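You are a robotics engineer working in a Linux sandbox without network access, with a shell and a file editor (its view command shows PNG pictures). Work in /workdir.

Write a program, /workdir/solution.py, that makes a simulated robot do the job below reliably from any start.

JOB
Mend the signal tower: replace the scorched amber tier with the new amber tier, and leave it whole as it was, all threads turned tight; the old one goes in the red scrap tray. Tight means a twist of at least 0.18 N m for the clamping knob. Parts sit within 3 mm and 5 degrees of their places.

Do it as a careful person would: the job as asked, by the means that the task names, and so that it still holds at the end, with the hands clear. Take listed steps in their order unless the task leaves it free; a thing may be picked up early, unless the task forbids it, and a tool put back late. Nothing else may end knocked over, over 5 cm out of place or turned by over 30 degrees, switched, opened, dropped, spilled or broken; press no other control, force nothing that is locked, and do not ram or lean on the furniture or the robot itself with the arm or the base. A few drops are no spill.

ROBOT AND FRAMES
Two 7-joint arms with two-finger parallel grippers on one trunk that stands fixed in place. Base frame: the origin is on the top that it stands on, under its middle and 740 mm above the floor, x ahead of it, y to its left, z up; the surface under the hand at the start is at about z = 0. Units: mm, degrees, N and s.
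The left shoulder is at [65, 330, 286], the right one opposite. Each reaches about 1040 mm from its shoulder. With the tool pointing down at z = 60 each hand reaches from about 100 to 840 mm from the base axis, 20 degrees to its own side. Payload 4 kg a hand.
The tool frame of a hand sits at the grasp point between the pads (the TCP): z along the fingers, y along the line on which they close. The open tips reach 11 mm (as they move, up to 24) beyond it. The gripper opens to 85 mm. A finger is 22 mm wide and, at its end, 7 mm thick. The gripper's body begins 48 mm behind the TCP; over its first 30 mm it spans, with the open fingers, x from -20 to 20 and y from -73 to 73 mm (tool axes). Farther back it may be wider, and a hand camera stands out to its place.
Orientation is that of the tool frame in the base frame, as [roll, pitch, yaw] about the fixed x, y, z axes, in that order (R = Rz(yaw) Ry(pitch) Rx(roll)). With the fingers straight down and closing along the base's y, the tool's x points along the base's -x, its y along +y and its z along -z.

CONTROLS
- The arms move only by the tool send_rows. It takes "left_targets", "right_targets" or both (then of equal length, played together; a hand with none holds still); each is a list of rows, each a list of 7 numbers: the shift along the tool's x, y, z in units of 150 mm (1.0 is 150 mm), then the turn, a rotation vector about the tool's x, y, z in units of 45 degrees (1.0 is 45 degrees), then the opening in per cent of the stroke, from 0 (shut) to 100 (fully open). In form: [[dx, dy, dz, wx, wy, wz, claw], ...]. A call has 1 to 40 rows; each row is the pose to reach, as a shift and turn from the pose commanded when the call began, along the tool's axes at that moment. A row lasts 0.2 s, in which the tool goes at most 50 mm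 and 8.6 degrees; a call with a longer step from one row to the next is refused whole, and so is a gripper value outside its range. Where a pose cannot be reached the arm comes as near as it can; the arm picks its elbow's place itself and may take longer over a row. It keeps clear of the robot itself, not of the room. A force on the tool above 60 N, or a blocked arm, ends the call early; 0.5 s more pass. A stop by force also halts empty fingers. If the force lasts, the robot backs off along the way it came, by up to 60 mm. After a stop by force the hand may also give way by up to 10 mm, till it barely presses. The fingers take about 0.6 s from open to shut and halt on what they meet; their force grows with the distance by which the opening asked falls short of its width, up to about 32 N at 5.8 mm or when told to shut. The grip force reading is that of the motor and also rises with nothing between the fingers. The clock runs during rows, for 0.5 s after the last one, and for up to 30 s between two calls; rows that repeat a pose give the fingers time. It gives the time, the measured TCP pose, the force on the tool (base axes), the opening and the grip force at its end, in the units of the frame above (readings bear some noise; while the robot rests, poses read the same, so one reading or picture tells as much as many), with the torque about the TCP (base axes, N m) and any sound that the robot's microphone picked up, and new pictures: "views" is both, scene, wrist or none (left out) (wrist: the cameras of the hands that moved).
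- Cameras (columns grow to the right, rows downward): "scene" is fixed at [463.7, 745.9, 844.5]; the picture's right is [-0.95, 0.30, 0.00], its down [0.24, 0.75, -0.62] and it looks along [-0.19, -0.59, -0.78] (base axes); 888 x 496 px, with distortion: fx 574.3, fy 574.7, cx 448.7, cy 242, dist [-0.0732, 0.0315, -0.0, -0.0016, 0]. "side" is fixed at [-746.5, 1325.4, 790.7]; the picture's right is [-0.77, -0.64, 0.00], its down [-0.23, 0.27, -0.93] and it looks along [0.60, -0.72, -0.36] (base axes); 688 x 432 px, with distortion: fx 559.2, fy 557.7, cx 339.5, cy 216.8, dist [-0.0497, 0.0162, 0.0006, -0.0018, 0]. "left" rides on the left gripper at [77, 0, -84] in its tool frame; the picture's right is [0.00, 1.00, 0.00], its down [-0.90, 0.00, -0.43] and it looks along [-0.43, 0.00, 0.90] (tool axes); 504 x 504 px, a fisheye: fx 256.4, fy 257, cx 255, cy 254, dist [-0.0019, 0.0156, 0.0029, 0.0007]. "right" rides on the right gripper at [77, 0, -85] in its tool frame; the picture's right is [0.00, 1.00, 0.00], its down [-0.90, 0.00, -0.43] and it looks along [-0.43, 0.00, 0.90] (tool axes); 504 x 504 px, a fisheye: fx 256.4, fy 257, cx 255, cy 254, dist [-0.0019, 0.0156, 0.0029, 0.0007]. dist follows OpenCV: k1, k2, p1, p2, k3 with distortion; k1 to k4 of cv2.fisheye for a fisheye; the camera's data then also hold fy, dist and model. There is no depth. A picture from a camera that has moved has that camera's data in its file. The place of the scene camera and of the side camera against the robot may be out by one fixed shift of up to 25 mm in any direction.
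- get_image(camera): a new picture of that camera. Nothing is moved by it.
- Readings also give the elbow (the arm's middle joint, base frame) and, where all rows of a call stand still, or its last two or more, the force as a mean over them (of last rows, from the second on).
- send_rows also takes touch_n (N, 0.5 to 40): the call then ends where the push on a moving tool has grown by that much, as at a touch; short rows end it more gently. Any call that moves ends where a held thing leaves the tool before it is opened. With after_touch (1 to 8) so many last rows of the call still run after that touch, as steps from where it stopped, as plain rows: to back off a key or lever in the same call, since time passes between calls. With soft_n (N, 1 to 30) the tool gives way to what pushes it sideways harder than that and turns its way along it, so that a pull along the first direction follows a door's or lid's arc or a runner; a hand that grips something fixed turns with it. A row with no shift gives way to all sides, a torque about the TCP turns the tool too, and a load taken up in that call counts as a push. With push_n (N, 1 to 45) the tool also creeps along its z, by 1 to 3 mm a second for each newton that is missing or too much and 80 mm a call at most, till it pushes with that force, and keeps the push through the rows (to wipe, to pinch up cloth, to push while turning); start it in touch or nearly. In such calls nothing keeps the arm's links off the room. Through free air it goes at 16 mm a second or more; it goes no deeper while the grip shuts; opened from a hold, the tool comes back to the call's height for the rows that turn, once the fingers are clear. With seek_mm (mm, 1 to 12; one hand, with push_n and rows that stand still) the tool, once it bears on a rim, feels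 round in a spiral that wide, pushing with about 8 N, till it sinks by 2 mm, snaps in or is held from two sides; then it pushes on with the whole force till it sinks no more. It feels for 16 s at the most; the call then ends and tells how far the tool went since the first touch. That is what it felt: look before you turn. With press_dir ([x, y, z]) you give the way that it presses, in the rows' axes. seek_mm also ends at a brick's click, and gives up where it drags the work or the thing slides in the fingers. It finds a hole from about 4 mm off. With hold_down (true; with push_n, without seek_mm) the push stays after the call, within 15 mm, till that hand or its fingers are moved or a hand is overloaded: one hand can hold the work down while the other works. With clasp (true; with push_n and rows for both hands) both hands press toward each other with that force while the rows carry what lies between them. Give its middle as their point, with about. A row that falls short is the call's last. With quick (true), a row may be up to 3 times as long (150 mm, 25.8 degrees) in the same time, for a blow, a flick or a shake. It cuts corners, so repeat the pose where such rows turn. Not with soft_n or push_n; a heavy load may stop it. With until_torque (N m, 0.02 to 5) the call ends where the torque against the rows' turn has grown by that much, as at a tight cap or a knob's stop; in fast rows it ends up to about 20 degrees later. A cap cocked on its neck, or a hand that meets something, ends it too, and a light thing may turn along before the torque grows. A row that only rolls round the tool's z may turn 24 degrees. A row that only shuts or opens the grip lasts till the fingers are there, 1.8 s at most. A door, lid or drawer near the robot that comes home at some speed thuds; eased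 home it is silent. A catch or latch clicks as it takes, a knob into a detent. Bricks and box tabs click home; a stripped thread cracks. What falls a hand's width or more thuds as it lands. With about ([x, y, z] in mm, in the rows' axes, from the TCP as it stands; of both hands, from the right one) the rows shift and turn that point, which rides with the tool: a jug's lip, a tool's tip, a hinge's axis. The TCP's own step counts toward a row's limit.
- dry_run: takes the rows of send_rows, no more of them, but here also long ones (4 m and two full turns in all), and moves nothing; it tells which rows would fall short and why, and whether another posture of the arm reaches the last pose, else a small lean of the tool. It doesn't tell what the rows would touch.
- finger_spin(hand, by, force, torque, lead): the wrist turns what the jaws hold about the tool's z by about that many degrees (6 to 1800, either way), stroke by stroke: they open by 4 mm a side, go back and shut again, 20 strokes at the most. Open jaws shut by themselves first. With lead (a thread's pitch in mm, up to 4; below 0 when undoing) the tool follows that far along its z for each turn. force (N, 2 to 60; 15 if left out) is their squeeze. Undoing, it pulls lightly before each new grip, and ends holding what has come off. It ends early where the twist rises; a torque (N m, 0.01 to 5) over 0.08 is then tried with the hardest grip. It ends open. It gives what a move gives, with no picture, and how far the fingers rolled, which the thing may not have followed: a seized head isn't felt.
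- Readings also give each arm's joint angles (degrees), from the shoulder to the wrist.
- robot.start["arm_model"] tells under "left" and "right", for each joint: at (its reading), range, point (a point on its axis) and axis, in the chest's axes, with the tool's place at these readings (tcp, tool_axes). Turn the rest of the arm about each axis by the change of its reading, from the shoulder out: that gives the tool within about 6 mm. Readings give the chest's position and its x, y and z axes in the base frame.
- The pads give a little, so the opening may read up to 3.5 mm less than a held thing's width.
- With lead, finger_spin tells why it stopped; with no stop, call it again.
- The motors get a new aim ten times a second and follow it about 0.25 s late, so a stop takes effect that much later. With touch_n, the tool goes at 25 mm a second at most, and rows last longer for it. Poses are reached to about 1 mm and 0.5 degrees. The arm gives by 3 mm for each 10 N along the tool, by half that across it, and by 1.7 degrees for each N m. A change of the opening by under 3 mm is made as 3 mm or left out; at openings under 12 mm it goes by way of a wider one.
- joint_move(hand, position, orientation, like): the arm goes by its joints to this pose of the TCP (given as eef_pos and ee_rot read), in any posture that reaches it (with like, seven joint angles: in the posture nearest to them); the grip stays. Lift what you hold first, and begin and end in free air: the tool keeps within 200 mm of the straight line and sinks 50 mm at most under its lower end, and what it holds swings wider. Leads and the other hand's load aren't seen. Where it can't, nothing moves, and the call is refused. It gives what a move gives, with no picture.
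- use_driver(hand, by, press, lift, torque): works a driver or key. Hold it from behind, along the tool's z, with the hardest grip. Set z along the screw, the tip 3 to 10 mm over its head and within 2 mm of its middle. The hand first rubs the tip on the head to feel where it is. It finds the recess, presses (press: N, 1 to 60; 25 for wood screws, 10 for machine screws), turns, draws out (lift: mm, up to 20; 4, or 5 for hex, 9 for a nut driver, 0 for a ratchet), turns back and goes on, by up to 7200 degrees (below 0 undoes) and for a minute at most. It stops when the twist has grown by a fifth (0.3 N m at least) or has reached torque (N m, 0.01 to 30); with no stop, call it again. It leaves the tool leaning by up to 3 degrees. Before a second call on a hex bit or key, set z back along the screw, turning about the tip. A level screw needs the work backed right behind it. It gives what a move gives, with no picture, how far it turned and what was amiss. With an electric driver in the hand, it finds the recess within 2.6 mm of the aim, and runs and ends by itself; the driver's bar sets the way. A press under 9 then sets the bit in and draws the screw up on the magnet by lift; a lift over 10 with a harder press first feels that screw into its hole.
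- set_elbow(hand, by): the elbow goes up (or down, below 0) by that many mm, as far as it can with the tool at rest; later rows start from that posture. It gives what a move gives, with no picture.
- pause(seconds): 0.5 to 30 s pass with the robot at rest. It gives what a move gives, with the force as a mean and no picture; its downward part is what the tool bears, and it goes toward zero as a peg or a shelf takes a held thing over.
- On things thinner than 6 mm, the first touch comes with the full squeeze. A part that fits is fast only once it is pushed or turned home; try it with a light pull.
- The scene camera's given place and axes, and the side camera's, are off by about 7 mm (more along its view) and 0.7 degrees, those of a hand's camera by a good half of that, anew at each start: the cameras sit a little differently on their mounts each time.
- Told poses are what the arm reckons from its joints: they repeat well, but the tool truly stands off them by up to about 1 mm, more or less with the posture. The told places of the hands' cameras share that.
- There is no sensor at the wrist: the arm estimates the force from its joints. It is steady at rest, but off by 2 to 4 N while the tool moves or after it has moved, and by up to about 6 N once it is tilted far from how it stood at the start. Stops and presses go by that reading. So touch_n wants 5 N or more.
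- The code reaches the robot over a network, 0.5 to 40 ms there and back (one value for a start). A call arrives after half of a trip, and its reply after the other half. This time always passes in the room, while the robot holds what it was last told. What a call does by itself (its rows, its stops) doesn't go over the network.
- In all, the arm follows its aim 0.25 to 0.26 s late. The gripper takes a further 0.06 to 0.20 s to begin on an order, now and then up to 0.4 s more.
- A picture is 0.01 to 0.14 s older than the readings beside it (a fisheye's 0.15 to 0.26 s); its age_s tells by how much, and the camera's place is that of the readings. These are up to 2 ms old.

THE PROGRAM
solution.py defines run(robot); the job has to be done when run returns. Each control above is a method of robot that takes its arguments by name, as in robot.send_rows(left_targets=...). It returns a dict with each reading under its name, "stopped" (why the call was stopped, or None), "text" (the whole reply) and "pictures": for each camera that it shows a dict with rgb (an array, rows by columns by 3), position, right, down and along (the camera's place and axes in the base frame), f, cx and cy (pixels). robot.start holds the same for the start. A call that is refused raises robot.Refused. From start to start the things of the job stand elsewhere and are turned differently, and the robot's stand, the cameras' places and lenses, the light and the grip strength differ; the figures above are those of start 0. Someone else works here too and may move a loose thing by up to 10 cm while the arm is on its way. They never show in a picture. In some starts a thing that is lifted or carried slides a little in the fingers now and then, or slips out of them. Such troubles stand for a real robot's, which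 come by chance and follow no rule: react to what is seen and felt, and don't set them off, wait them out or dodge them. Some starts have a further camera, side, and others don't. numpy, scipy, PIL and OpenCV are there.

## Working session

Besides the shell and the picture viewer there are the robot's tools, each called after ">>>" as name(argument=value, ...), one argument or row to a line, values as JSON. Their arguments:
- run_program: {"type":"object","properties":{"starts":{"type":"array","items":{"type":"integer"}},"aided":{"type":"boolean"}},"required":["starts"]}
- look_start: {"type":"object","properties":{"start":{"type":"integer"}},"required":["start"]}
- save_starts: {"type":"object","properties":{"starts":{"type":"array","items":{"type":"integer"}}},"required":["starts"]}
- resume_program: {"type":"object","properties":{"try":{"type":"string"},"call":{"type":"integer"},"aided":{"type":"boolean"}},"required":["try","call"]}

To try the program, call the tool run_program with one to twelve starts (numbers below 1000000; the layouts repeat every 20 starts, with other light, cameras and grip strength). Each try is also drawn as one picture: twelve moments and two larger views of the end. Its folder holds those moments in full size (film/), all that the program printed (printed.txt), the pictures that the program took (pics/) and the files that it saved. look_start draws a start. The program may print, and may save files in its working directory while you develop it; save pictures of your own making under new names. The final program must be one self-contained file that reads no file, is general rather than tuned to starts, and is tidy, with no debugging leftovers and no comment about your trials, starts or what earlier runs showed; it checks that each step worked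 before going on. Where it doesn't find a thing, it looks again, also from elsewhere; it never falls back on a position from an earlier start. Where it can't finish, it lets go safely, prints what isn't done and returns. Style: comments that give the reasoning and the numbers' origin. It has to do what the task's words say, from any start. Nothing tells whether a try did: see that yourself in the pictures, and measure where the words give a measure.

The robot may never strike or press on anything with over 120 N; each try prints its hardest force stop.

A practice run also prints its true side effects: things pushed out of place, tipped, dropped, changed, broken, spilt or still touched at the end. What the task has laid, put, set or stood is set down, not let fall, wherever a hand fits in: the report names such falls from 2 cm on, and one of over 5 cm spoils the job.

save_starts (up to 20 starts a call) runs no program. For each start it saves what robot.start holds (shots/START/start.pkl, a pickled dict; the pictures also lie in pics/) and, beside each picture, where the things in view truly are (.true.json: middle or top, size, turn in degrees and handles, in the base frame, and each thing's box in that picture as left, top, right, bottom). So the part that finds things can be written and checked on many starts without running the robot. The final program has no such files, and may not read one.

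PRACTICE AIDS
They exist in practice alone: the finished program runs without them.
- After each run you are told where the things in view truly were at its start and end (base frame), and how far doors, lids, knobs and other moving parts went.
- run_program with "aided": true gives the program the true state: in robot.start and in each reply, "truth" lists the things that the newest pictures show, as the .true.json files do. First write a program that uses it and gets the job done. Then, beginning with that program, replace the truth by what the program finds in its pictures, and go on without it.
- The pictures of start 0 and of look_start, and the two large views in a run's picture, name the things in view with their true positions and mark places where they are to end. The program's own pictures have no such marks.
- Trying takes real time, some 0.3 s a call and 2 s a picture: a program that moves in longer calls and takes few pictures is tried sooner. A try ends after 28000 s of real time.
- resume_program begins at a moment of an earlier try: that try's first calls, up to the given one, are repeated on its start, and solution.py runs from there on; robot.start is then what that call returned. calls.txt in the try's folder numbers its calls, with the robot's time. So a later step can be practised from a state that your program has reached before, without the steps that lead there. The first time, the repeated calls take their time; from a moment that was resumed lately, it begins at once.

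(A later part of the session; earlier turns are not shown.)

```bash
cd /workdir; sed -n 1,560p sol_v3.py
```

```text
"""Mend the signal tower: swap the scorched amber tier for the new one.

The tower is a stack on a fixed threaded rod, clamped by a knob. The left hand
unscrews the knob, parks knob, buzzer and red tier on the table, sets the
scorched tier into the scrap tray, threads the new tier and the parked parts
back on and tightens the knob. It is guided by its own camera: every part is a
turned shape, so its edges are circles of known size that can be fitted to a
picture. Each part is looked for again after every move, and the move is
repeated until the part is seen where it belongs.

Units are mm, degrees, N and N m; places are in the base frame. The "foot" of a
part is the middle of its underside.
"""
import copy

import cv2
import numpy as np
from scipy.optimize import least_squares
from scipy.spatial.transform import Rotation

UP = np.array([0.0, 0.0, 1.0])
SHOULDER = np.array([60.0, 330.0, 286.0])   # left shoulder, from the arm model
UPPER_ARM, FOREARM, WRIST = 421.0, 314.0, 309.5   # link lengths, the same source

# Sizes of the work, measured in the hand camera's pictures.
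ROD_TIP = 167.0
PLATE_RADIUS = 72.0                 # half the diagonal of the tower's square plate
TRAY_HALF = np.array([75.0, 65.0])  # half the tray's outer length and width
TRAY_WALL, TRAY_RIM, TRAY_FLOOR = 6.0, 30.0, 4.0

CARRY = 225.0       # TCP height at which a held part passes 30 mm over the rod
HIGH = 380.0        # TCP height from which the camera takes in the whole work area
HOME_YAW = -90.0    # leaves the last joint room to turn either way at the tower
TIGHT = 0.18        # the least twist that the job asks for
TWIST_NOISE = 0.1   # scatter of the arm's estimate of a twist
TRIES = 10          # for each move of a part

# Places that the hand looks from when it seeks something; between them they
# show all of the table that the left arm reaches.
LOOKOUTS = [(340, 170), (340, 300), (340, 20), (400, 440), (200, -80), (460, -100)]

# The table as a grid of 5 mm cells.
CELL = 5.0
CELLS = np.stack(np.meshgrid(np.arange(-50, 751, CELL), np.arange(-350, 801, CELL), 0.0,
                             indexing='ij'), -1)[:, :, 0]


class Trouble(Exception):
    """A step went wrong in a way that another try may put right."""


class OutOfReach(Trouble):
    """The arm did not get to a pose, or would not."""


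class Unfinished(Exception):
    """The job cannot go on."""


def unit(v):
    return v / (np.linalg.norm(v, axis=-1, keepdims=True) + 1e-9)


def turn(rotvec):
    return Rotation.from_rotvec(rotvec, degrees=True).as_matrix()


def at(place, z):
    return np.array([place[0], place[1], z], float)


def apart(a, b):
    """Distance between places as seen from above."""
    return np.linalg.norm(np.asarray(a)[..., :2] - np.asarray(b)[..., :2], axis=-1)


def attitude(yaw, lean):
    """Tool axes with the fingers down and the wrist leaning toward the direction yaw."""
    return Rotation.from_euler('ZY', [yaw, lean], degrees=True).as_matrix() * [-1, 1, -1]


def bearing(place):
    return np.degrees(np.arctan2(place[1] - SHOULDER[1], place[0] - SHOULDER[0]))


def ring(count):
    angles = np.arange(count) * 2 * np.pi / count
    return np.c_[np.cos(angles), np.sin(angles), np.zeros(count)]


# ---------------------------------------------------------------- the parts

DARK, MID, BRIGHT = -1, 0, 1    # tone of a face, against the table's grey


class Shape:
    """A turned shape, as points along its circular edges.

    The profile runs from the middle of the underside round to the middle of
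    the top, as (radius, height, tone of the face that follows).
    """

    def __init__(self, profile, least_likeness, least_support):
        corners = np.array(profile, float)
        self.radius, self.height = corners[:, :2].max(0)
        self.least_likeness, self.least_support = least_likeness, least_support
        slopes = unit(np.diff(corners[:, :2], axis=0))
        points, tangents, normals, tones = [], [], [], []
        for i in range(1, len(corners) - 1):
            radius, height = corners[i, :2]
            for out in ring(max(12, int(48 * radius / self.radius))):
                points.append(radius * out + height * UP)
                tangents.append(np.cross(UP, out))
                normals.append([out * rise - UP * run for run, rise in slopes[i - 1:i + 1]])
                tones.append(corners[i - 1:i + 1, 2])
        self.points, self.tangents, self.normals, self.tones = map(
            np.array, (points, tangents, normals, tones))

    def tipped(self, rotvec):
        """The same shape, turned about its foot."""
        shape, rotation = copy.copy(self), turn(rotvec)
        shape.points, shape.tangents, shape.normals = (
            vectors @ rotation.T for vectors in (self.points, self.tangents, self.normals))
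        return shape


# A tier has a coloured wall between two black bands and a black top with two
# gold contact rings. The buzzer is grey, with a bevel and a dark bore. Of the
# black knob only the head shows from above. The two limits are what a match
# has to score; fewer edges show on the plain grey and the plain black part.
TIER = Shape([(0, 0, DARK), (27.8, 0.6, DARK), (27.8, 4, MID), (27.8, 31.6, DARK),
              (27.85, 35.7, DARK), (21.15, 35.7, BRIGHT), (19, 35.7, DARK),
              (14.1, 35.7, BRIGHT), (12, 35.7, DARK), (0, 35.7, DARK)], 0.6, 0.5)
BUZZER = Shape([(0, 0, MID), (28, 0, MID), (28, 13, MID), (26.2, 15.8, MID),
                (5.25, 15.8, DARK), (0, 12, DARK)], 0.4, 0.38)
KNOB = Shape([(0, 11.3, DARK), (16, 11.3, DARK), (16, 22, DARK), (14.2, 25, DARK),
              (0, 25, DARK)], 0.45, 0.3)


class Part:
    """A loose part of the tower.

    seat is the height of its foot on the tower, and hold the height of the TCP
    over its foot in the grip: as low as the fingertips, which reach 20 to 24 mm
    beyond the TCP, can go without meeting what it stands on. At the tower the
    hand has to lean by lean, give or take leeway.
    """

    def __init__(self, name, shape, colour, seat, hold, lean=0.0, leeway=45.0):
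        self.name, self.shape, self.colour = name, shape, colour
        self.seat, self.hold, self.lean, self.leeway = seat, hold, lean, leeway
        self.foot = None    # where it was last seen or put


# ---------------------------------------------------------------- seeing

class View:
    """One picture of the hand camera, and what can be measured in it."""

    def __init__(self, picture, hand, mount):
        self.told_eye = np.array(picture['position'])
        self.told_axes = np.c_[picture['right'], picture['down'], picture['along']]
        self.focal = np.array([picture['f'], picture['fy']])
        self.centre = np.array([picture['cx'], picture['cy']])
        self.bend = [*picture['dist'][::-1], 1]
        self.tool, self.tool_axes, self.gap = hand.place, hand.axes, hand.width
        self.set_mount(mount)

        rgb = picture['rgb'].astype(np.float32)
        self.size = np.array(rgb.shape[1::-1])
        self.rgb = cv2.GaussianBlur(rgb, (0, 0), 0.7)
        # Most of the picture above the fingers is table, which serves as grey.
        self.grey = np.median(rgb[40:280, 90:-90].reshape(-1, 3), 0)
        # Gradients of the logarithm are the same in light and in shade.
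        soft = cv2.GaussianBlur(np.log(rgb + 20), (0, 0), 1.0)
        gx, gy = (cv2.Sobel(soft, -1, dx, 1 - dx, scale=1 / 8) for dx in (1, 0))
        xx, yy, xy = (cv2.GaussianBlur(a.mean(2), (0, 0), 0.8) for a in (gx * gx, gy * gy, gx * gy))
        self.rough = cv2.dilate(np.sqrt(xx + yy), np.ones((3, 3)))
        # The direction of each edge as a doubled angle; it fades to nothing
        # under 2 % a pixel, which is the level of grain and soft shadows.
        self.grain = np.dstack([xx - yy, 2 * xy]) / (xx + yy + 0.02 ** 2)[..., None]

    def set_mount(self, mount):
        """Correct the told camera pose by a shift and a turn in its own axes."""
        self.eye = self.told_eye + self.told_axes @ mount[:3]
        self.axes = self.told_axes @ turn(mount[3:])

    def pixels(self, points):
        """Project through the fisheye lens."""
        local = (points - self.eye) @ self.axes
        off_axis = np.hypot(local[..., 0], local[..., 1]) + 1e-9
        angle = np.arctan2(off_axis, local[..., 2])
        scale = angle * np.polyval(self.bend, angle ** 2) / off_axis
        return local[..., :2] * scale[..., None] * self.focal + self.centre

    def shows(self, points, pixels):
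        """Which points lie in the lens's circle and off the gripper's image."""
        seen = (np.all((pixels > 5) & (pixels < self.size - 6), -1)
                & (np.linalg.norm(pixels - self.centre, axis=-1) < 0.52 * self.size[0]))
        eye = (self.eye - self.tool) @ self.tool_axes
        ray = (points - self.eye) @ self.tool_axes
        tip = np.interp(self.gap, [32, 56, 85], [24, 20, 11])
        for face in (12, -12):      # the two flat faces of the 22 mm wide fingers
            share = (face - eye[0]) / np.minimum(ray[..., 0], -1e-6)
            y, z = eye[1] + share * ray[..., 1], eye[2] + share * ray[..., 2]
            seen &= (z > tip + 2) | ((np.abs(y) < self.gap / 2 - 2) & (z > -42))
        return seen

    def lookup(self, image, pixels):
        index = np.clip(np.rint(pixels), 0, self.size - 1).astype(int)
        return image[index[..., 1], index[..., 0]]

    def sample(self, image, points):
        """An image's values at these points, and which of them are in view."""
        pixels = self.pixels(points)
        return self.lookup(image, pixels), self.shows(points, pixels)

    def outline(self, shape, foot, stride=1):
        """The edge points of an upright shape in the picture: pixel, direction
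        across the edge, sign of the change of tone that way, and visibility."""
        points = foot[..., None, :] + shape.points[::stride]
        facing = np.einsum('...ik,ijk->...ij', unit(self.eye - points), shape.normals[::stride]) > 0.08
        pixels = self.pixels(points)
        along = unit(self.pixels(points + 0.5 * shape.tangents[::stride]) - pixels)
        tones = facing * shape.tones[::stride]      # past a hidden face lies the table
        return (pixels, along[..., ::-1] * [1, -1], np.sign(tones[..., 1] - tones[..., 0]),
                facing.any(-1) & self.shows(points, pixels))

    def likeness(self, shape, feet):
        """For each foot, how well the picture's edges run along the shape's (-1 to 1)."""
        scores = []
        for batch in np.array_split(feet, len(feet) // 2000 + 1):
            pixels, across, _, seen = self.outline(shape, batch, stride=2)
            nx, ny = across[..., 0], across[..., 1]
            grain = self.lookup(self.grain, pixels)
            agree = grain[..., 0] * (nx * nx - ny * ny) + grain[..., 1] * 2 * nx * ny
            scores.append((agree * seen).sum(-1) / np.maximum(seen.sum(-1), 0.3 * seen.shape[-1]))
        return np.concatenate(scores)

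    def edges(self, shape, foot, reach):
        """Seek each visible edge point within so many pixels across its edge."""
        pixels, across, rise, seen = self.outline(shape, foot)
        steps = np.arange(-reach - 1, reach + 1.01, 0.5)
        lines = (pixels[:, None] + steps[:, None] * across[:, None]).astype(np.float32)
        colour = cv2.remap(self.rgb, lines, None, cv2.INTER_CUBIC)
        change = colour[:, 2:] - colour[:, :-2]
        # Where the tones tell which side is brighter, only that sign counts;
        # red and green carry the contrast of gold, amber and red against black.
        strength = np.where(rise[:, None] == 0, np.sqrt((change ** 2).mean(-1)),
                            rise[:, None] * (change @ [0.6, 0.4, 0]))
        before, here, after = strength[:, :-2], strength[:, 1:-1], strength[:, 2:]
        steps = steps[2:-2]
        merit = (((here >= before) & (here > after)) * np.sqrt(np.maximum(here, 0))
                 * np.exp(-0.5 * (steps / reach) ** 2))
        best = np.arange(len(merit)), merit.argmax(1)
        a, b, c = before[best], here[best], after[best]
        weight = np.clip((b - 1.5) / 4, 0, 1) * (merit[best] > 0)   # grain makes about 1.5 levels
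        shift = (weight > 0) * (steps[best[1]] + 0.25 * (a - c) / np.minimum(a - 2 * b + c, -1e-6))
        return seen, (pixels + shift[:, None] * across)[seen], across[seen], weight[seen]

    def fit(self, shape, foot, free, hinge=np.zeros(3)):
        """Pull the shape onto the picture's edges, by shifts along the free
        axes and by tipping it about the hinge.

        Gives the foot, the tilt and the support: the share of edge points that are met.
        """
        steps = np.eye(len(free) + 1)
        x = np.zeros(len(steps))

        def posed(x):
            return shape.tipped(x[-1] * hinge), foot + x[:-1] @ free

        def misfit(x):
            tipped, place = posed(x)
            return ((self.pixels(place + tipped.points[seen]) - found) * across).sum(-1)

        for reach in (4, 3, 2, 2):
            seen, found, across, weight = self.edges(*posed(x), reach)
            for _ in range(3):
                error = misfit(x)
                slope = np.stack([(misfit(x + 0.01 * step) - error) / 0.01 for step in steps], 1)
                trusted = slope.T * weight / (1 + (4 * error / reach) ** 2)
                # A weak spring to the start steadies what the edges leave open.
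                x = x - np.linalg.solve(trusted @ slope + 0.1 * steps, trusted @ error + 0.1 * x)
        return posed(x)[1], x[-1], (weight * (np.abs(misfit(x)) < 0.8)).sum() / max(len(weight), 20)

    def has_colour(self, part, foot):
        """Whether nothing in the picture speaks against this part's colours."""
        shape, out = part.shape, ring(36)
        top, seen = self.sample(self.rgb, foot + 0.6 * shape.radius * out + shape.height * UP)
        if seen.sum() < 8:
            return False
        tone = np.median(top[seen, 2]) / self.grey[2]     # in blue, where gold is dark too
        if part.colour == 'grey':
            return tone > 0.55      # the hand's shadow takes it down to 0.7
        if part.colour == 'black':
            return tone < 0.8       # glare takes it up to 0.65
        points = foot + shape.radius * out + shape.height / 2 * UP
        wall, seen = self.sample(self.rgb, points)
        seen &= (unit(self.eye - points) * out).sum(1) > 0.15
        if seen.sum() < 4:      # seen from straight above
            return True
        red, green, blue = np.median(wall[seen], 0) / self.grey
        # Amber's green lies about halfway between its blue and its red; red's is level with its blue.
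        return red > 1.1 * blue and (green - blue > 0.2 * (red - blue)) == (part.colour == 'amber')

    def match(self, part, feet, free):
        """The best of these feet that passes as the part once it is fitted, or None."""
        if not len(feet):
            return None
        scores = self.likeness(part.shape, feet)
        passed = []
        for _ in range(4):
            best = scores.argmax()
            if scores[best] < part.shape.least_likeness:
                break
            foot, _, support = self.fit(part.shape, feet[best], free)
            if support > part.shape.least_support and self.has_colour(part, foot):
                passed.append((scores[best] + support, tuple(foot)))
            scores[apart(feet, feet[best]) < 15] = -1
        return np.array(max(passed)[1]) if passed else None


ANY_WAY, LEVEL = np.eye(3), np.eye(3)[:2]   # the axes along which a fit may shift


def around(place, x, y, z, step):
    """A grid of places within these distances of a place."""
    spans = [np.arange(-(span // step), span // step + 1) * step for span in (x, y, z)]
    return place + np.stack(np.meshgrid(*spans), -1).reshape(-1, 3)


class Tray:
    """The scrap tray: a red rectangle on the table."""

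    def __init__(self, middle, angle):
        self.middle, self.angle = middle, angle

    def outside(self, places):
        """How far places lie outside its outline (below 0: inside)."""
        local = ((places - self.middle) @ turn(self.angle * UP))[..., :2]
        return (np.abs(local) - TRAY_HALF).max(-1)

    @staticmethod
    def seen_in(view):
        # Only cells of its footprint look red both at table and at rim height.
        red, seen = True, True
        for z in (0, TRAY_RIM):
            colour, shown = view.sample(view.rgb, CELLS + z * UP)
            colour = colour / view.grey
            red, seen = red & (colour[..., 0] > 1.5 * colour[..., 1:].max(-1)), seen & shown
        votes = np.where(seen, np.where(red, 1, -0.5), 0).astype(np.float32)
        patch = CELLS[:49, :49]
        best = (0.5, None)      # half of it has to show; a tier in it hides a sixth
        for angle in range(0, 180, 6):
            distance = Tray(patch[24, 24], angle).outside(patch)
            inside, border = distance < 0, (distance > 5) & (distance < 20)
            score = cv2.filter2D(votes, -1, (inside / inside.sum()).astype(np.float32),
                                 borderType=cv2.BORDER_CONSTANT)
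            score -= cv2.filter2D(np.maximum(votes, 0), -1, (border / border.sum()).astype(np.float32),
                                  borderType=cv2.BORDER_CONSTANT)
            if score.max() > best[0]:
                best = score.max(), Tray(CELLS.reshape(-1, 3)[score.argmax()], angle)
        return best[1]


# ---------------------------------------------------------------- moving

class Hand:
    """One hand, moved by place, yaw and lean.

    Rows are reckoned from the measured pose, so that a short last move takes
    out the millimetre by which a long one may miss.
    """

    def __init__(self, robot, side):
        self.robot, self.side, self.reply = robot, side, robot.start
        self.yaw, self.lean, self.opening = 0.0, 0.0, 85.0
        self.load = None    # the part that it holds

    @property
    def place(self):
        return np.array(self.reply[self.side + '_eef_pos'])

    @property
    def axes(self):
        return Rotation.from_euler('xyz', self.reply[self.side + '_ee_rot'], degrees=True).as_matrix()

    @property
    def width(self):
        return self.reply[self.side + '_gripper_width']

    @property
    def twist(self):
        """Torque against a clockwise turn, as seen from above."""
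        return self.reply[self.side + '_torque'][2]

    def pose(self):
        """Measured place, yaw and lean; the yaw counts on past half turns."""
        axes = self.axes
        yaw = np.degrees(np.arctan2(-axes[0, 1], axes[1, 1]))
        yaw += 360 * np.round((self.yaw - yaw) / 360)
        return np.r_[self.place, yaw, np.degrees(np.arctan2(axes[2, 0], -axes[2, 2]))]

    def note(self, reply):
        """Take in a reply's readings and check that the load is still there."""
        self.reply = reply
        if self.load and self.width < 2 * self.load.shape.radius - 10:
            self.load = None
            raise Trouble('it is not between the fingers')
        return reply['stopped']

    def path(self, goals, step):
        """Poses through these goals, step mm apart. Turns are spaced like a full
        row's 8.6 degrees in 50 mm, but never slower than 7.5 degrees a row."""
        poses = [self.pose()]
        for goal in goals:
            change = goal - poses[-1]
            count = max(np.linalg.norm(change[:3]) / step, np.linalg.norm(change[3:]) / max(7.5, step / 5.8))
            poses.extend(np.linspace(poses[-1], goal, int(count) + 2)[1:])
        return poses[1:]

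    def rows(self, poses):
        place, axes = self.place, self.axes
        rows = [[*(pose[:3] - place) @ axes / 150,
                 *Rotation.from_matrix(axes.T @ attitude(*pose[3:])).as_rotvec(degrees=True) / 45,
                 100 * self.opening / 85] for pose in poses]
        return {self.side + '_targets': np.array(rows).tolist()}

    def go(self, place, yaw=None, lean=None, step=40, **options):
        """Move in a straight line. Tells whether a touch_n ended the move."""
        goal = np.r_[place, self.yaw if yaw is None else yaw, self.lean if lean is None else lean]
        while True:
            poses = self.path([goal], step)
            stretch = poses[:22]    # less than half a turn
            self.yaw, self.lean = stretch[-1][3:]
            stopped = self.note(self.robot.send_rows(**self.rows(stretch), **options))
            if stopped and 'touch_n' in options:
                return True
            miss = self.pose() - stretch[-1]
            if stopped or np.linalg.norm(miss[:3]) > 6 or np.linalg.norm(miss[3:]) > 3:
                self.yaw, self.lean = self.pose()[3:]
                raise Trouble(stopped) if stopped else OutOfReach('the arm fell short')
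            if len(stretch) == len(poses):
                return False

    def rise(self, z=CARRY):
        """Go straight up, and lift the elbow, which each roll of the hand swings aside."""
        if self.place[2] < z - 3:
            self.go(at(self.place, z), step=25)
            self.note(self.robot.set_elbow(hand=self.side, by=300))

    def route(self, place, yaw, lean):
        """Goals that lead up, and across to over a place. Wide turns are made upright,
        as the elbow cannot fold enough for a hand that leans toward the shoulder."""
        start = np.r_[at(self.place, max(CARRY, self.place[2])), self.yaw, self.lean]
        end = np.r_[at(place, max(CARRY, place[2])), yaw, lean]
        if abs(yaw - self.yaw) > 60 and (lean or self.lean):
            return [start, np.r_[start[:4], 0], np.r_[end[:4], 0], end]
        return [start, end]

    def travel(self, place, yaw, lean):
        """Go over everything on the table to a place at carrying height or above."""
        self.rise()
        for goal in self.route(place, yaw, lean)[1:]:
            self.go(goal[:3], *goal[3:])

    def reaches(self, place, yaw, lean):
        """Whether the arm can travel to over this pose and go down to it."""
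        poses = self.path(self.route(place, yaw, lean) + [np.r_[place, yaw, lean]], 90)
        return 'every row is in reach' in self.robot.dry_run(**self.rows(poses))['text']

    def grip(self, opening):
        self.opening = opening
        self.note(self.robot.send_rows(**{self.side + '_targets': [[0] * 6 + [100 * opening / 85]]}))

    def release(self):
        self.load = None
        self.grip(min(self.width + 20, 85))

    def is_held_fast(self):
        """Pull gently upward. The arm's own give takes up 5 mm, and the stop comes late."""
        return self.go(self.place + 14 * UP, step=2.5, touch_n=14)

    def spin(self, **options):
        """finger_spin, after which the last joint tells how the wrist is wound."""
        stopped = self.note(self.robot.finger_spin(hand=self.side, **options))
        self.yaw = bearing(self.place) - 180 - self.reply[self.side + '_joint angles'][6]
        self.yaw, self.opening = self.pose()[3], self.width
        return stopped

    def straighten(self, place):
        """Go high over a place by the joints, into the posture with the elbow
        straight up and the wrist wound for HOME_YAW. The lean stays, and with
        it a held part stays upright."""
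        self.rise(HIGH)
        place = at(place, HIGH)
        wrist = place + WRIST * UP - SHOULDER
        span = np.linalg.norm(wrist)
        elbow = np.degrees(np.arccos((span ** 2 - UPPER_ARM ** 2 - FOREARM ** 2) / (2 * UPPER_ARM * FOREARM)))
        shoulder = np.degrees(np.arccos(wrist[2] / span) - np.arccos(
            (span ** 2 + UPPER_ARM ** 2 - FOREARM ** 2) / (2 * UPPER_ARM * span)))
        like = [-bearing(place), shoulder, 0, elbow, 0, 180 - shoulder - elbow, bearing(place) - 180 - HOME_YAW]
        reply = self.robot.joint_move(hand=self.side, position=place.tolist(),
                                      orientation=[180, -self.lean, HOME_YAW + 180], like=np.array(like).tolist())
        self.yaw = HOME_YAW
        self.note(reply)


def hand_spheres(opening):
    """Balls (x, y, z, radius in the tool frame) that cover the hand: fingertips,
    finger links, gripper body, wrist, and the camera with its bracket."""
    balls = [(0, side * (opening / 2 + out), z, radius) for side in (-1, 1)
             for out, z, radius in ((5, 8, 12), (5, -8, 12), (12, -28, 15))]
    balls += [(0, y, -65, 21) for y in (-53, -26, 0, 26, 53)]
    balls += [(0, 0, z, 46) for z in range(-115, -320, -40)]
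    return np.array(balls + [(85, 0, -100, 28), (65, 25, -165, 28), (65, -25, -165, 28)])


# ---------------------------------------------------------------- the job

class Job:
    def __init__(self, robot):
        self.robot = robot
        self.hand = Hand(robot, 'left')
        # The knob is spun about the tool's own axis, so the hand has to be upright.
        self.knob = Part('clamping knob', KNOB, 'black', seat=160, hold=27, leeway=2)
        self.buzzer = Part('buzzer', BUZZER, 'grey', seat=144, hold=22.5)
        self.red = Part('red tier', TIER, 'red', seat=108, hold=27)
        # Over the amber tier's seat the rod stands too high for the gripper's
        # body, so those tiers are gripped with the hand leaning out of its way.
        # At 42 degrees the camera then looks straight down on them.
        self.old = Part('scorched amber tier', TIER, 'amber', seat=72, hold=25, lean=42, leeway=15)
        self.new = Part('new amber tier', TIER, 'amber', seat=72, hold=25, lean=42, leeway=15)
        self.parts = [self.knob, self.buzzer, self.red, self.old, self.new]
        self.mount = np.zeros(6)    # how the hand camera truly sits against its told pose
        self.sightings = []         # of the tower's top, to work out the mount and the rod's place
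        self.rod = None
        self.tray = None
        self.bare = np.zeros(CELLS.shape[:2], bool)
        self.blocked = []           # place, yaw and lean of grips on which the hand met something
        self.held_at = None         # the held part's foot, in the tool's frame
        self.tight = False

    # ------------------------------------------------------------ looking

    def look(self):
        # Pictures are up to 0.26 s old, so the arm has to have settled.
        self.hand.note(self.robot.pause(seconds=0.5))
        return View(self.robot.get_image(camera='left')['pictures']['left'], self.hand, self.mount)

    def look_from(self, place, yaw=HOME_YAW, lean=0.0):
        self.hand.travel(place, yaw, lean)
        return self.look()

    def lookouts(self):
        for place in LOOKOUTS:
            if self.hand.reaches(at(place, HIGH), HOME_YAW, 0):
                yield self.look_from(at(place, HIGH))
```

```bash
cd /workdir; sed -n 560,1075p sol_v3.py
```

```text
    def find_tower(self):
        """Find the knob on the buzzer at the same place in two views. The
        leaflet's drawings of them lie at other heights, so they part between views."""
        views, found = [], []
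        feet = around(at((350, 250), self.knob.seat), 250, 350, 0, 3)
        for view in self.lookouts():
            views.append(view)
            scores = (view.likeness(KNOB, feet)
                      + view.likeness(BUZZER, feet + (self.buzzer.seat - self.knob.seat) * UP))
            fresh = []
            for _ in range(6):
                best = scores.argmax()
                if view.has_colour(self.knob, feet[best]):
                    fresh.append((scores[best], feet[best]))
                scores[apart(feet, feet[best]) < 20] = -2
            pairs = [(a + b, *(p + q) / 2) for a, p in found for b, q in fresh if apart(p, q) < 12]
            if pairs and max(pairs)[0] > 2 * (KNOB.least_likeness + BUZZER.least_likeness):
                self.rod = at(max(pairs)[1:], 0)
                return views
            found += fresh
        raise Unfinished('the tower was not found')

    def calibrate(self, view, part, foot):
        """Add a sighting of a seated part, and solve for the camera's mount and
        the rod's place so that all sightings meet at the parts' known heights."""
        top = foot + part.shape.height * UP
        self.sightings.append((view.told_eye, view.told_axes, (top - view.eye) @ view.axes,
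                               part.seat + part.shape.height))

        def misfits(x):
            errors = [x[:3] / 5, x[3:6] / 0.6]      # how far such a camera's mount tends to be off
            for eye, axes, local, height in self.sightings:
                error = x[:3] + turn(x[3:6]) @ local - (at(x[6:], height) - eye) @ axes
                distance, ray = np.linalg.norm(local), unit(local)
                along = error @ ray
                # Bearings are as good as the arm's readings; range comes from size and is worse.
                errors += [(error - along * ray) / (0.3 + 0.002 * distance), [along / (distance / 110) ** 2]]
            return np.concatenate(errors)

        x = least_squares(misfits, np.r_[self.mount, self.rod[:2]], loss='soft_l1', f_scale=2).x
        self.mount, self.rod = x[:6], at(x[6:], 0)
        view.set_mount(self.mount)

    def survey(self):
        """Find tower, tray and new tier, calibrate the camera and map the bare table."""
        views = self.find_tower()
        # Views from three sides fix the camera's offset across the tool, and
        # the two shifted ones give the parallax for its offset along the view.
        for shift, yaw in ((0, -90), (80, -180), (-80, -180), (0, -270), (0, -200)):
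            view = self.look_from(at(self.rod + [0, shift, 0], CARRY), yaw)
            foot = view.match(self.knob, around(at(self.rod, self.knob.seat), 16, 16, 16, 2), ANY_WAY)
            if foot is not None:
                self.calibrate(view, self.knob, foot)
            views.append(view)
        if len(self.sightings) < 3:
            raise Unfinished('the knob was not seen well enough to grip it')
        for part in (self.knob, self.buzzer, self.red, self.old):
            part.foot = at(self.rod, part.seat)

        for view in views:
            view.set_mount(self.mount)
            self.map_table(view)
        more = self.lookouts()
        while self.tray is None or self.new.foot is None:
            view = views.pop() if views else next(more, None)
            if view is None:
                raise Unfinished('the new tier was not found' if self.tray else 'the scrap tray was not found')
            self.map_table(view)
            self.tray = self.tray or Tray.seen_in(view)
            if self.new.foot is None:
                self.new.foot = self.on_table(view, self.new, self.rod, 450)
        # They stand on bare table; heights() puts them in wherever they are.
        self.bare |= (apart(CELLS, self.new.foot) < 65) | (self.tray.outside(CELLS) < 35)

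    def map_table(self, view):
        """The largest stretch without edges in a view is bare table."""
        rough, seen = view.sample(view.rough, CELLS)
        smooth = (seen & (rough < 0.02)).astype(np.uint8)
        labels = cv2.connectedComponents(smooth, connectivity=4)[1]
        near = labels[(labels > 0) & (apart(CELLS, self.rod) < 250)]
        if len(near):
            self.bare |= labels == np.bincount(near).argmax()
        self.bare |= apart(CELLS, self.rod) < PLATE_RADIUS + 15

    def clutter(self):
        """For each cell, how deep it lies in what is not known to be bare table."""
        return CELL * cv2.distanceTransform((~self.bare).astype(np.uint8), cv2.DIST_L2, 3)

    def loose(self, besides=None):
        """The parts that are known to stand off the tower."""
        return [part for part in self.parts if part is not besides and part is not self.hand.load
                and part.foot is not None and not self.is_on_rod(part)]

    def is_on_rod(self, part):
        return apart(part.foot, self.rod) < 10

    def on_rod(self, view, part):
        """The part's foot if it is the top of the tower; a knob may stand 6 mm up its thread."""
        play = 3 * (part is self.knob)
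        return view.match(part, around(at(self.rod, part.seat + play), 3, 3, play, 1), ANY_WAY)

    def stack_top(self):
        """Height of what stands round the rod; the tiers under the amber one stay on."""
        return max([self.old.seat] + [part.seat + part.shape.height for part in self.parts
                                      if part.foot is not None and self.is_on_rod(part)])

    def in_view(self, view, part, feet):
        """At which of these feet the part would show, from not too far aside. The
        tower, the load and the other parts hide the table, and their bores look like a knob."""
        screens = [(at(self.rod, z), 32) for z in np.arange(18, self.stack_top(), 18)]
        screens += [(other.foot + other.shape.height / 2 * UP, other.shape.radius + 4)
                    for other in self.loose(besides=part)]
        if self.hand.load:
            screens.append((view.tool - 10 * UP, self.hand.load.shape.radius + 10))
        middles = feet + part.shape.height / 2 * UP
        rays = unit(middles - view.eye)
        clear = view.shows(middles, view.pixels(middles)) & (rays[..., 2] < -0.6)
        for middle, radius in screens:
            clear &= np.linalg.norm(np.cross(rays, middle - view.eye), axis=-1) > radius
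        return clear

    def on_table(self, view, part, middle, reach):
        """The part's foot if it stands within reach of that place."""
        feet = around(at(middle, 0), reach, reach, 0, 3 if reach > 20 else 1.5)
        cell = np.rint((feet - CELLS[0, 0])[:, :2] / CELL).astype(int)
        cell = np.clip(cell, 0, np.array(self.bare.shape) - 1)
        # Deep in the clutter lies the leaflet, with its drawings of the parts.
        feet = feet[(self.clutter()[cell[:, 0], cell[:, 1]] < 40) & (apart(feet, middle) <= reach)
                    & (apart(feet, self.rod) > 45) & self.in_view(view, part, feet)]
        if self.tray:
            feet[self.tray.outside(feet) < 0, 2] = TRAY_FLOOR
        return view.match(part, feet, LEVEL)

    def take_stock(self, view):
        """Follow whatever has been moved; what this view hides is taken to be where it was."""
        self.tray = Tray.seen_in(view) or self.tray
        for part in self.loose():
            if self.in_view(view, part, part.foot):
                foot = self.on_table(view, part, part.foot, 120)
                part.foot = part.foot if foot is None else foot

    def find(self, part):
        """See where the part is now: first where it should be, then from elsewhere."""
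        def views():
            if self.is_on_rod(part):
                yield self.look_from(at(self.rod, CARRY), HOME_YAW, part.lean), 450
            else:
                yield self.look_from(at(part.foot, CARRY), *self.plan_grip(part, part.foot)), 130
            for yaw in (HOME_YAW, HOME_YAW - 150):
                yield self.look_from(at(self.rod, CARRY + 40), yaw), 450
            for view in self.lookouts():
                yield view, 450

        self.hand.rise()
        self.hand.opening = 85
        for view, reach in views():
            self.tray = Tray.seen_in(view) or self.tray
            foot = self.on_rod(view, part) if apart(view.tool, self.rod) < 20 else None
            if foot is None:
                foot = self.on_table(view, part, part.foot, reach)
            elif part is not self.knob:
                self.calibrate(view, part, foot)
            if foot is not None:
                part.foot = foot
                return
        raise Unfinished(f'the {part.name} was not found standing anywhere')

    def in_hand(self, view=None):
        """The held part's foot and its tilt: it can slide between the pads and
        turn about the line on which they close."""
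        view, part = view or self.look(), self.hand.load
        hinge = view.tool_axes[:, 1]
        last = view.tool + view.tool_axes @ self.held_at
        feet = last + around(np.zeros(3), 12, 1.5, 18, 1.5) @ [np.cross(hinge, UP), hinge, UP]
        # Shadow and the fingers can leave its range in doubt; then the least slide wins.
        scores = view.likeness(part.shape, feet) - 0.005 * np.linalg.norm(feet - last, axis=1)
        foot, tilt, _ = view.fit(part.shape, feet[scores.argmax()], ANY_WAY, hinge)
        self.held_at = (foot - view.tool) @ view.tool_axes
        return foot, tilt

    # ------------------------------------------------------------ planning

    def heights(self, besides):
        """How high things stand on each cell. Unknown things are taken to rise
        steeply from their edges: the leaflet leans back, and cables are thin."""
        heights = np.minimum(3 * self.clutter(), 300)
        heights[apart(CELLS, self.rod) < PLATE_RADIUS] = 10
        heights[apart(CELLS, self.rod) < 36] = self.stack_top()
        heights[apart(CELLS, self.rod) < 8] = max(self.stack_top(), ROD_TIP)
        heights[np.abs(self.tray.outside(CELLS) + TRAY_WALL / 2) < TRAY_WALL] = TRAY_RIM
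        for part in self.loose(besides):
            heights[apart(CELLS, part.foot) < part.shape.radius + 2] = part.foot[2] + part.shape.height
        return heights

    def plan_grip(self, part, foot, leans=None):
        """The yaw and lean that keep the hand clearest of everything round a
        part at this foot. A lean that does not suit the tower costs a second
        grip, so it is used only where the proper one is hemmed in or out of reach."""
        place = foot + part.hold * UP
        heights = self.heights(part)
        near = (heights > 0) & (apart(CELLS, place) < 330)
        cells, heights = CELLS[near], heights[near]
        balls = hand_spheres(2 * part.shape.radius + 20)
        leans = leans or (part.lean, 0.0 if part.lean else 30.0)

        def merit(grip):
            middles = place + balls[:, :3] @ attitude(*grip).T
            gaps = np.hypot(apart(middles[:, None], cells), np.maximum(middles[:, 2:] - heights, 0))
            clearance = min((gaps - balls[:, 3:]).min(), 20)
            failed = sum(apart(place, other) < 20 and np.abs(np.subtract(grip, pose)).max() < 25
                         for other, pose in self.blocked)
            return (clearance + 3 * min(clearance, 0) - 50 * failed
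                    - 25 * (grip[1] != leans[0]) - abs(grip[0] - HOME_YAW) / 30)

        # The last joint's range allows most of one turn, counted from the arm's bearing.
        grips = [(yaw, lean) for yaw in range(-450, 90, 10) for lean in leans
                 if -345 < yaw - bearing(place) < -5]
        for grip in sorted(grips, key=merit, reverse=True):
            if self.hand.reaches(place, *grip):
                return grip
        raise OutOfReach('no grip is in reach')

    def room(self, besides):
        """For each cell, the distance to the nearest thing on the table."""
        free = (self.heights(besides) == 0) & (self.tray.outside(CELLS) > 0)
        return CELL * cv2.distanceTransform(free.astype(np.uint8), cv2.DIST_L2, 3)

    def free_spot(self, part):
        """A spot near the tower with room for the open hand (75 mm to each side)."""
        room, span = self.room(part), apart(CELLS, SHOULDER)
        merit = np.minimum(room, 75) - 0.15 * apart(CELLS, self.rod) + 0.1 * np.minimum(span, 350)
        # An upright hand gets down to the table only from 290 mm off the shoulder.
        merit[(room < 40) | (span < 300) | (span > 600)] = -np.inf
        if merit.max() == -np.inf:
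            raise Unfinished('there is no room to put the parts down')
        return CELLS.reshape(-1, 3)[merit.argmax()].copy()

    # ------------------------------------------------------------ handling

    def take(self, part):
        """Grip the part where it was found and lift it to carrying height."""
        self.hand.opening = 2 * part.shape.radius + 20
        if self.is_on_rod(part):
            self.reach_tower(part)
        else:
            self.reach_table(part)
        threaded = part is self.knob and self.is_on_rod(part)
        # A knob that stands high may only be resting on the rod's tip.
        free = (not threaded or part.foot[2] > part.seat + 4) and self.lift(part)
        if threaded and not free:
            self.unscrew()
            free = self.lift(part)
        if not free:
            raise Trouble('it does not come away')
        self.hand.rise()

    def lift(self, part):
        """Grip the part, and tell whether it comes away."""
        hand = self.hand
        hand.load, self.held_at = part, -part.hold * UP @ hand.axes
        hand.grip(0)
        if hand.width > 2 * part.shape.radius + 3:
            hand.release()
            raise Trouble('the fingers met something else')
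        if hand.is_held_fast():
            hand.release()
        return hand.load is part

    def reach_tower(self, part):
        hand = self.hand
        height = part.seat + part.hold
        hand.travel(at(self.rod, CARRY), HOME_YAW - 110 * (part is self.knob), part.lean)
        hand.go(at(self.rod, min(height + 40, CARRY)), step=25)
        if hand.go(at(self.rod, height), step=5, touch_n=10):
            raise Trouble('the fingers met something on the way down')
        view = self.look()
        foot = self.on_rod(view, part)
        if foot is not None and (part is not self.knob or foot[2] < part.seat + 3):
            self.calibrate(view, part, foot)
        hand.go(at(self.rod, height))

    def reach_table(self, part):
        """Close in on a loose part, looking at each stage whether it is still there."""
        hand = self.hand
        yaw, lean = self.plan_grip(part, part.foot)
        hold = max(part.hold, 25) if lean else part.hold    # a leaning fingertip dips lower
        hand.travel(at(part.foot, CARRY), yaw, lean)
        for above, slack in ((60, 10), (0, 4)):
            for _ in range(4):
                options = dict(step=25) if above else dict(step=5, touch_n=10)
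                if hand.go(part.foot + (hold + above) * UP, **options):
                    self.blocked.append((part.foot, (yaw, lean)))
                    raise Trouble('the fingers met something on the way down')
                foot = self.on_table(self.look(), part, part.foot, 18)
                if foot is None:
                    raise Trouble('it is no longer where it was')
                moved, part.foot = apart(foot, part.foot), foot
                if moved > slack:
                    raise Trouble('it has moved')
                if moved < 1.5:
                    break

    def unscrew(self):
        # The thread has a 1 mm pitch and about six turns; one call makes two.
        self.tight = False
        for _ in range(8):
            stopped = self.hand.spin(by=-1800, force=25, torque=0.6, lead=-1)
            # It ends shut only on what has come off; after any other stop, a pull will tell.
            if stopped or self.hand.width < 2 * KNOB.radius + 4:
                return
        raise Unfinished('the knob does not come off its thread')

    def bring(self, aim, within, view=None):
        """Bring the held part's foot that near to a place in free air, and lean
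        the hand against any tilt beyond the few degrees that right themselves."""
        hand = self.hand
        for _ in range(4):
            foot, tilt = self.in_hand(view)
            lean = hand.lean - tilt * (abs(tilt) > 3.5)
            if apart(foot, aim) < within and abs(foot[2] - aim[2]) < 3 and lean == hand.lean:
                return
            hand.go(aim - attitude(hand.yaw, lean) @ self.held_at, lean=lean, step=25)
            view = None

    def lower(self, level):
        """Lower the held part until it bears on something, and give its foot then."""
        hand = self.hand
        foot = hand.place + hand.axes @ self.held_at
        # 10 mm too far, as the arm gives before the push is felt.
        if not hand.go(hand.place + (level - 10 - foot[2]) * UP, step=5, touch_n=8):
            raise Trouble('it did not come to bear on anything')
        foot = hand.place + hand.axes @ self.held_at
        # Stopped early, it has either met something or slid down in the fingers.
        return foot if foot[2] < level + 3 else self.in_hand()[0]

    def set_down(self, spot):
        """Stand the held part on a spot, letting go only once it bears on the surface."""
        hand, part = self.hand, self.hand.load
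        part.foot = spot
        hand.travel(at(spot, CARRY), *self.plan_grip(part, spot, [hand.lean]))
        view = self.look()
        self.take_stock(view)
        if any(apart(other.foot, spot) < other.shape.radius + 45 for other in self.loose()):
            raise Trouble('something has been put on its spot')
        # Go fast only to a height that clears any part, and the tray's rim.
        self.bring(at(spot, 55), 5, view)
        foot = self.lower(spot[2])
        if foot[2] > spot[2] + 5:
            raise Trouble('something is under it')
        part.foot = at(foot, spot[2])
        hand.release()

    def park(self, part):
        self.set_down(self.free_spot(part))

    def scrap(self, part):
        self.take_stock(self.look_from(at(self.rod, CARRY), HOME_YAW, self.hand.lean))
        self.set_down(at(self.tray.middle, TRAY_FLOOR))

    def aims(self):
        """Bring the held part's bore 10 mm over the rod's tip, again and again. A
        bore finds the rod from 2 mm off, so further tries feel round it by that much."""
        hand, part = self.hand, self.hand.load
        part.foot = at(self.rod, part.seat)
        hand.travel(at(self.rod, CARRY), HOME_YAW, hand.lean)
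        for offset in [np.zeros(3)] * 2 + list(2 * ring(5)):
            self.bring(at(self.rod + offset, ROD_TIP + 10), 0.6)
            if abs(hand.lean - part.lean) > part.leeway:
                return
            height = hand.place[2]
            yield
            hand.go(at(hand.place, height), step=10)

    def stack(self, part):
        for _ in self.aims():
            foot = self.lower(part.seat)
            if part.seat + 3 < foot[2] < ROD_TIP - 3:   # on the rod, so it only stuck on the way
                foot = self.lower(part.seat)
            if foot[2] < part.seat + 3:
                return self.hand.release()
        self.park(part)     # for a fresh grip

    def start_thread(self, knob):
        """Before the jaws open for a stroke, the thread has to hold the knob:
        turn it in under a light push, and try it with a pull."""
        hand = self.hand
        for _ in self.aims():
            self.lower(ROD_TIP - 1)
            hand.go(hand.place, HOME_YAW - 220, push_n=5)
            if hand.is_held_fast():
                return True
            hand.go(hand.place, HOME_YAW)
        return False

    def snug(self):
        """Turn the knob on a little with the hardest grip, and tell whether it
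        resists as a tight one does. Its twist grows by 0.1 N m in 7 degrees,
        and the pads slip near 0.6 N m, which spares the thread."""
        hand = self.hand
        hand.go(hand.place, HOME_YAW - 110)
        idle = hand.twist
        hand.grip(0)
        for _ in range(3):
            hand.go(hand.place, hand.yaw - 10)
            # Read at once: the pads relax within a second.
            if hand.twist - idle > TIGHT + TWIST_NOISE:
                print(f'The knob resists with {hand.twist - idle:.2f} N m.')
                return True
        return False

    def screw_on(self, knob):
        hand = self.hand
        if not self.start_thread(knob):
            return self.park(knob)      # for a fresh grip
        hand.go(hand.place - 1 * UP)
        hand.load = None
        turned = 0
        for _ in range(6):
            stopped = hand.spin(by=1800, force=20, torque=TIGHT + 2 * TWIST_NOISE, lead=1)
            turned += hand.reply['fingers rolled']
            if stopped and self.snug():
                # Over five turns are left; a twist that comes much sooner is a crossed thread.
                self.tight = turned > 4 * 360
                break
        hand.release()

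    # ------------------------------------------------------------ the steps

    def is_parked(self, part):
        return not self.is_on_rod(part) and self.tray.outside(part.foot) > 0

    def is_scrapped(self, part):
        return self.tray.outside(part.foot) < -part.shape.radius

    def is_seated(self, part):
        return self.is_on_rod(part) and part.foot[2] < part.seat + 5

    def is_tight(self, knob):
        return self.tight and self.is_seated(knob)

    def move(self, part, put, arrived):
        """Take the part and put it, until it is seen to have arrived."""
        for attempt in range(TRIES + 1):
            try:
                if not self.hand.load:
                    self.find(part)
                    if arrived(part):
                        return
                if attempt < TRIES:
                    if not self.hand.load:
                        self.take(part)
                    put(part)
            except (Trouble, self.robot.Refused) as trouble:
                print(f'{part.name}: {trouble}')
                self.recover(isinstance(trouble, (OutOfReach, self.robot.Refused)))
        raise Unfinished(f'the {part.name} did not get to its place')

    def recover(self, straighten):
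        hand = self.hand
        try:
            # Shut fingers may be on the rod, or on a part that is caught on it.
            if hand.opening == 0 and (not hand.load or hand.is_held_fast()):
                hand.release()
            hand.rise()
            if straighten:
                hand.straighten(self.rod)
        except (Trouble, self.robot.Refused) as trouble:
            print(f'on the way up: {trouble}')

    def prepare(self):
        """Take the right hand out of the left one's way, and go to look."""
        right = Hand(self.robot, 'right')
        right.go((420, -200, 460), -30)
        right.go((330, -520, 450), -70)
        self.hand.note(right.reply)
        self.hand.straighten(LOOKOUTS[0])
        self.survey()

    def let_down(self, part):
        """Lower the held part onto whatever is under it, so that it does not fall."""
        part.foot = self.lower(0)
        self.hand.release()

    def withdraw(self):
        """Set down what is still held, and take the hand up and clear."""
        for put in (self.park, self.park, self.let_down):
            try:
                if self.hand.load:
                    put(self.hand.load)
                return self.hand.rise(HIGH - 50)
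            except (Trouble, Unfinished, self.robot.Refused) as trouble:
                print(f'while withdrawing: {trouble}')
                self.recover(True)


def run(robot):
    job = Job(robot)
    steps = [('take the knob off', job.knob, job.park, job.is_parked),
             ('take the buzzer off', job.buzzer, job.park, job.is_parked),
             ('take the red tier off', job.red, job.park, job.is_parked),
             ('put the scorched tier into the tray', job.old, job.scrap, job.is_scrapped),
             ('put the new amber tier on', job.new, job.stack, job.is_seated),
             ('put the red tier back', job.red, job.stack, job.is_seated),
             ('put the buzzer back', job.buzzer, job.stack, job.is_seated),
             ('screw the knob tight', job.knob, job.screw_on, job.is_tight)]
    try:
        job.prepare()
        while steps:
            job.move(*steps[0][1:])
            steps.pop(0)
        print('The tower is mended, and the scorched tier is in the tray.')
    except (Unfinished, Trouble, robot.Refused) as reason:
        print(f'Stopped: {reason}. Not done: ' + '; '.join(step[0] for step in steps) + '.')
    job.withdraw()
```

```bash
cd /workdir; diff sol_v3.py sol4.py; echo ------; cat har.py; echo ------; cat ex.py
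```

```text
32a33
> BACK_LEAN = -25.0   # as far back as the camera, then under the wrist, stays clear of the table
105a107
>         self.least_width = min(2 * self.radius, self.height)
106a109,110
>         self.middle = corners[corners[:, 0] > self.radius - 0.5, 1].mean() * UP     # of its widest band
>         self.axes, self.tilt, self.heading = np.eye(3), 0, 0
122,123c126,136
<         shape.points, shape.tangents, shape.normals = (
<             vectors @ rotation.T for vectors in (self.points, self.tangents, self.normals))
---
>         shape.points, shape.tangents, shape.normals, shape.middle, shape.axes = (
>             vectors @ rotation.T for vectors in (self.points, self.tangents, self.normals, self.middle, self.axes))
>         return shape
> 
>     def fallen(self, tilt, heading):
>         """The same shape at rest on its side (tilt 90, its top toward the heading)
>         or on its head (180). Its foot is then the point of the table under its middle."""
>         shape = self.tipped(tilt * turn(heading * UP)[:, 1])
>         foot = at(shape.middle, shape.points[:, 2].min())
>         shape.points, shape.middle = shape.points - foot, shape.middle - foot
>         shape.height, shape.tilt, shape.heading = shape.points[:, 2].max(), tilt, heading
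152c165,167
<         self.foot = None    # where it was last seen or put
---
>         self.upright = shape    # while shape follows how it lies
>         self.foot = None        # where it was last seen or put
>         self.unsure = False     # whether it may have toppled since
408c423
<         if self.load and self.width < 2 * self.load.shape.radius - 10:
---
>         if self.load and self.width < self.load.shape.least_width - 4:
764a780,787
>         grips = [(yaw, lean) for yaw in range(-450, 90, 10) for lean in leans]
>         if part.shape.tilt and part is not self.hand.load:
>             # A fallen part is gripped leaning back, ready for a quarter turn, or
>             # else upright, to be moved into the open. On its side it sets the yaw.
>             leans = (BACK_LEAN, 0.0)
>             spacing = (360, 90) if part.shape.tilt == 90 else (10, 10)
>             grips = [(part.shape.heading + yaw, lean) for lean, step in zip(leans, spacing)
>                      for yaw in range(-900, 270, step)]
776,777c799
<         grips = [(yaw, lean) for yaw in range(-450, 90, 10) for lean in leans
<                  if -345 < yaw - bearing(place) < -5]
---
>         grips = [grip for grip in grips if -345 < grip[0] - bearing(place) < -5]
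792,793c814,816
<         # An upright hand gets down to the table only from 290 mm off the shoulder.
<         merit[(room < 40) | (span < 300) | (span > 600)] = -np.inf
---
>         # An upright hand gets down to the table only from 290 mm off the shoulder,
>         # and one that leans back needs more.
>         merit[(room < 40) | (span < (390 if part.shape.tilt else 300)) | (span > 600)] = -np.inf
846c869,871
<         hold = max(part.hold, 25) if lean else part.hold    # a leaning fingertip dips lower
---
>         hold = max(part.hold, 25) * UP if lean else part.hold * UP      # a leaning fingertip dips lower
>         if part.shape.tilt:     # its middle goes 10 mm from the fingertips
>             hold = at(-10 * attitude(yaw, lean)[:, 2], max(part.hold + 2, part.shape.middle[2] + 9))
851c876
<                 if hand.go(part.foot + (hold + above) * UP, **options):
---
>                 if hand.go(part.foot + hold + above * UP, **options):
912a938,950
>     def turn_up(self, part):
>         """Set a fallen part down in the open. If it is held leaning back, the hand
>         first swings forward, which takes it from its head to its side or from there to its foot."""
>         hand = self.hand
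>         part.foot = self.free_spot(part)
>         lean = hand.lean + 90 * (hand.lean < 0)
>         hand.travel(at(part.foot, CARRY), *self.plan_grip(part, part.foot, [lean]))
>         hand.go(at(part.foot, 80), step=25)
>         if not hand.go(at(part.foot, 5), step=5, touch_n=8):
>             raise Trouble('it did not come to bear on anything')
>         part.shape, part.unsure = part.upright, True
>         hand.release()
> 
1012c1050
<                     put(part)
---
>                     (self.turn_up if part.shape.tilt else put)(part)
------

# ======================= harness for resumed tries (dev only) =======================
import pickle
np.set_printoptions(precision=1, suppress=True, linewidth=200)
TN = {'new amber tier': 'amber tier'}
def truth(robot, cam='scene'):
    return {t['name']: t for t in robot.get_image(camera=cam).get('truth') or []}
def setup(robot, mount, rod, feet):
    job = Job(robot); hand = job.hand
    hand.yaw = -90; hand.yaw, hand.lean = hand.pose()[3:]; hand.lean = round(hand.lean)
    job.mount = np.array(mount); job.rod = at(rod, 0)
    for k, f in feet.items(): getattr(job, k).foot = np.array(f, float)
    for p in ((340, 300), (340, 120)):
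        view = job.look_from(at(p, HIGH)); job.map_table(view); job.tray = job.tray or Tray.seen_in(view)
    view = job.look_from(at((340, 200), HIGH), -240); job.map_table(view)
    for p in job.loose(): job.bare |= apart(CELLS, p.foot) < 60
    job.bare |= job.tray.outside(CELLS) < 35
    return job
N = [0]
def shot(job, tag):
    job.hand.note(job.robot.pause(seconds=0.5))
    r = job.robot.get_image(camera='left'); N[0] += 1
    pickle.dump((r['pictures']['left'], r.get('truth'), job.hand.place, job.hand.axes, job.hand.width, job.mount, None), open(f'{N[0]:03d}_{tag}.pkl', 'wb'))
    return {t['name']: t for t in r.get('truth') or []}
------

# ======================= data collection: tumble the parts, poses from the truth =======================
def run(robot):
    job = Job(robot); hand = job.hand
    log = open('log.txt', 'w')
    def P(*a): print(*a, file=log, flush=True)
    job.prepare()
    job.move(job.knob, job.park, job.is_parked); job.move(job.buzzer, job.park, job.is_parked)
    state = {}
    def snap(part, tag):
        hand.note(robot.pause(seconds=0.5)); r = robot.get_image(camera='left'); N[0] += 1
        pickle.dump((r['pictures']['left'], r.get('truth'), hand.place, hand.axes, hand.width, job.mount, dict(name=part.name, **state)), open(f'{N[0]:03d}_{tag}.pkl', 'wb'))
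        return {t['name']: t for t in r.get('truth') or []}.get(TN.get(part.name, part.name))
    def on_table(view, part, middle, reach):
        T = snap(part, 'reach'); return at(T['centre'], 0) + np.r_[part.shape.axes[2][:2], 0] * (part.upright.middle[2] - part.upright.height / 2)
    job.on_table = on_table
    for part in (job.new, job.knob, job.buzzer):
        # an upright part is treated as one on its head, so four quarter turns bring it round
        axis = UP; part.shape = part.upright.fallen(180, 0); state.update(axis=axis)
        try:
            for n in range(4):
                job.take(part); a0 = hand.axes; pick = (hand.yaw, hand.lean)
                job.turn_up(part); axis = hand.axes @ a0.T @ axis; put = (hand.yaw, hand.lean, hand.place[2])
                hand.rise(); hand.opening = 85; state.update(axis=axis)
                hand.travel(at(part.foot, CARRY), HOME_YAW, 0); T = snap(part, 'over')
                P(part.name, n, 'pick', pick, 'put', put, 'spot', part.foot, 'axis', axis, T and (T['centre'], T['yaw'], T['tilt']))
                part.foot = at(T['centre'], 0)
                if T['tilt'] == 90:
                    h = T['yaw'] + 90; h += 180 * (np.cos(np.radians(h)) * axis[0] + np.sin(np.radians(h)) * axis[1] < 0)
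                    axis = turn(h * UP)[:, 0]; state.update(axis=axis)
                    # on the first round the top has to go down, so its other end is taken for the top
                    part.shape = part.upright.fallen(90, (h + 180 * (n == 0)) % 360)
                    if n == 0: part.shape.axes = -part.shape.axes
                elif n < 3: part.shape = part.upright.fallen(180, 0)
                for yaw, z in ((HOME_YAW, 120), (HOME_YAW - 90, 120)):
                    if hand.reaches(at(part.foot, z), yaw, 0) and apart(part.foot, job.rod) > 130:
                        hand.travel(at(part.foot, CARRY), yaw, 0); hand.go(at(part.foot, z)); snap(part, 'near')
                hand.travel(at(job.rod, CARRY + 40), HOME_YAW - 150 * (n % 2), 0); snap(part, 'far')
        except Exception as e:
            P(part.name, repr(e), hand.place); hand.yaw, hand.lean = hand.pose()[3:]; hand.release(); hand.rise()
        part.shape = part.upright
    hand.rise(300)
```

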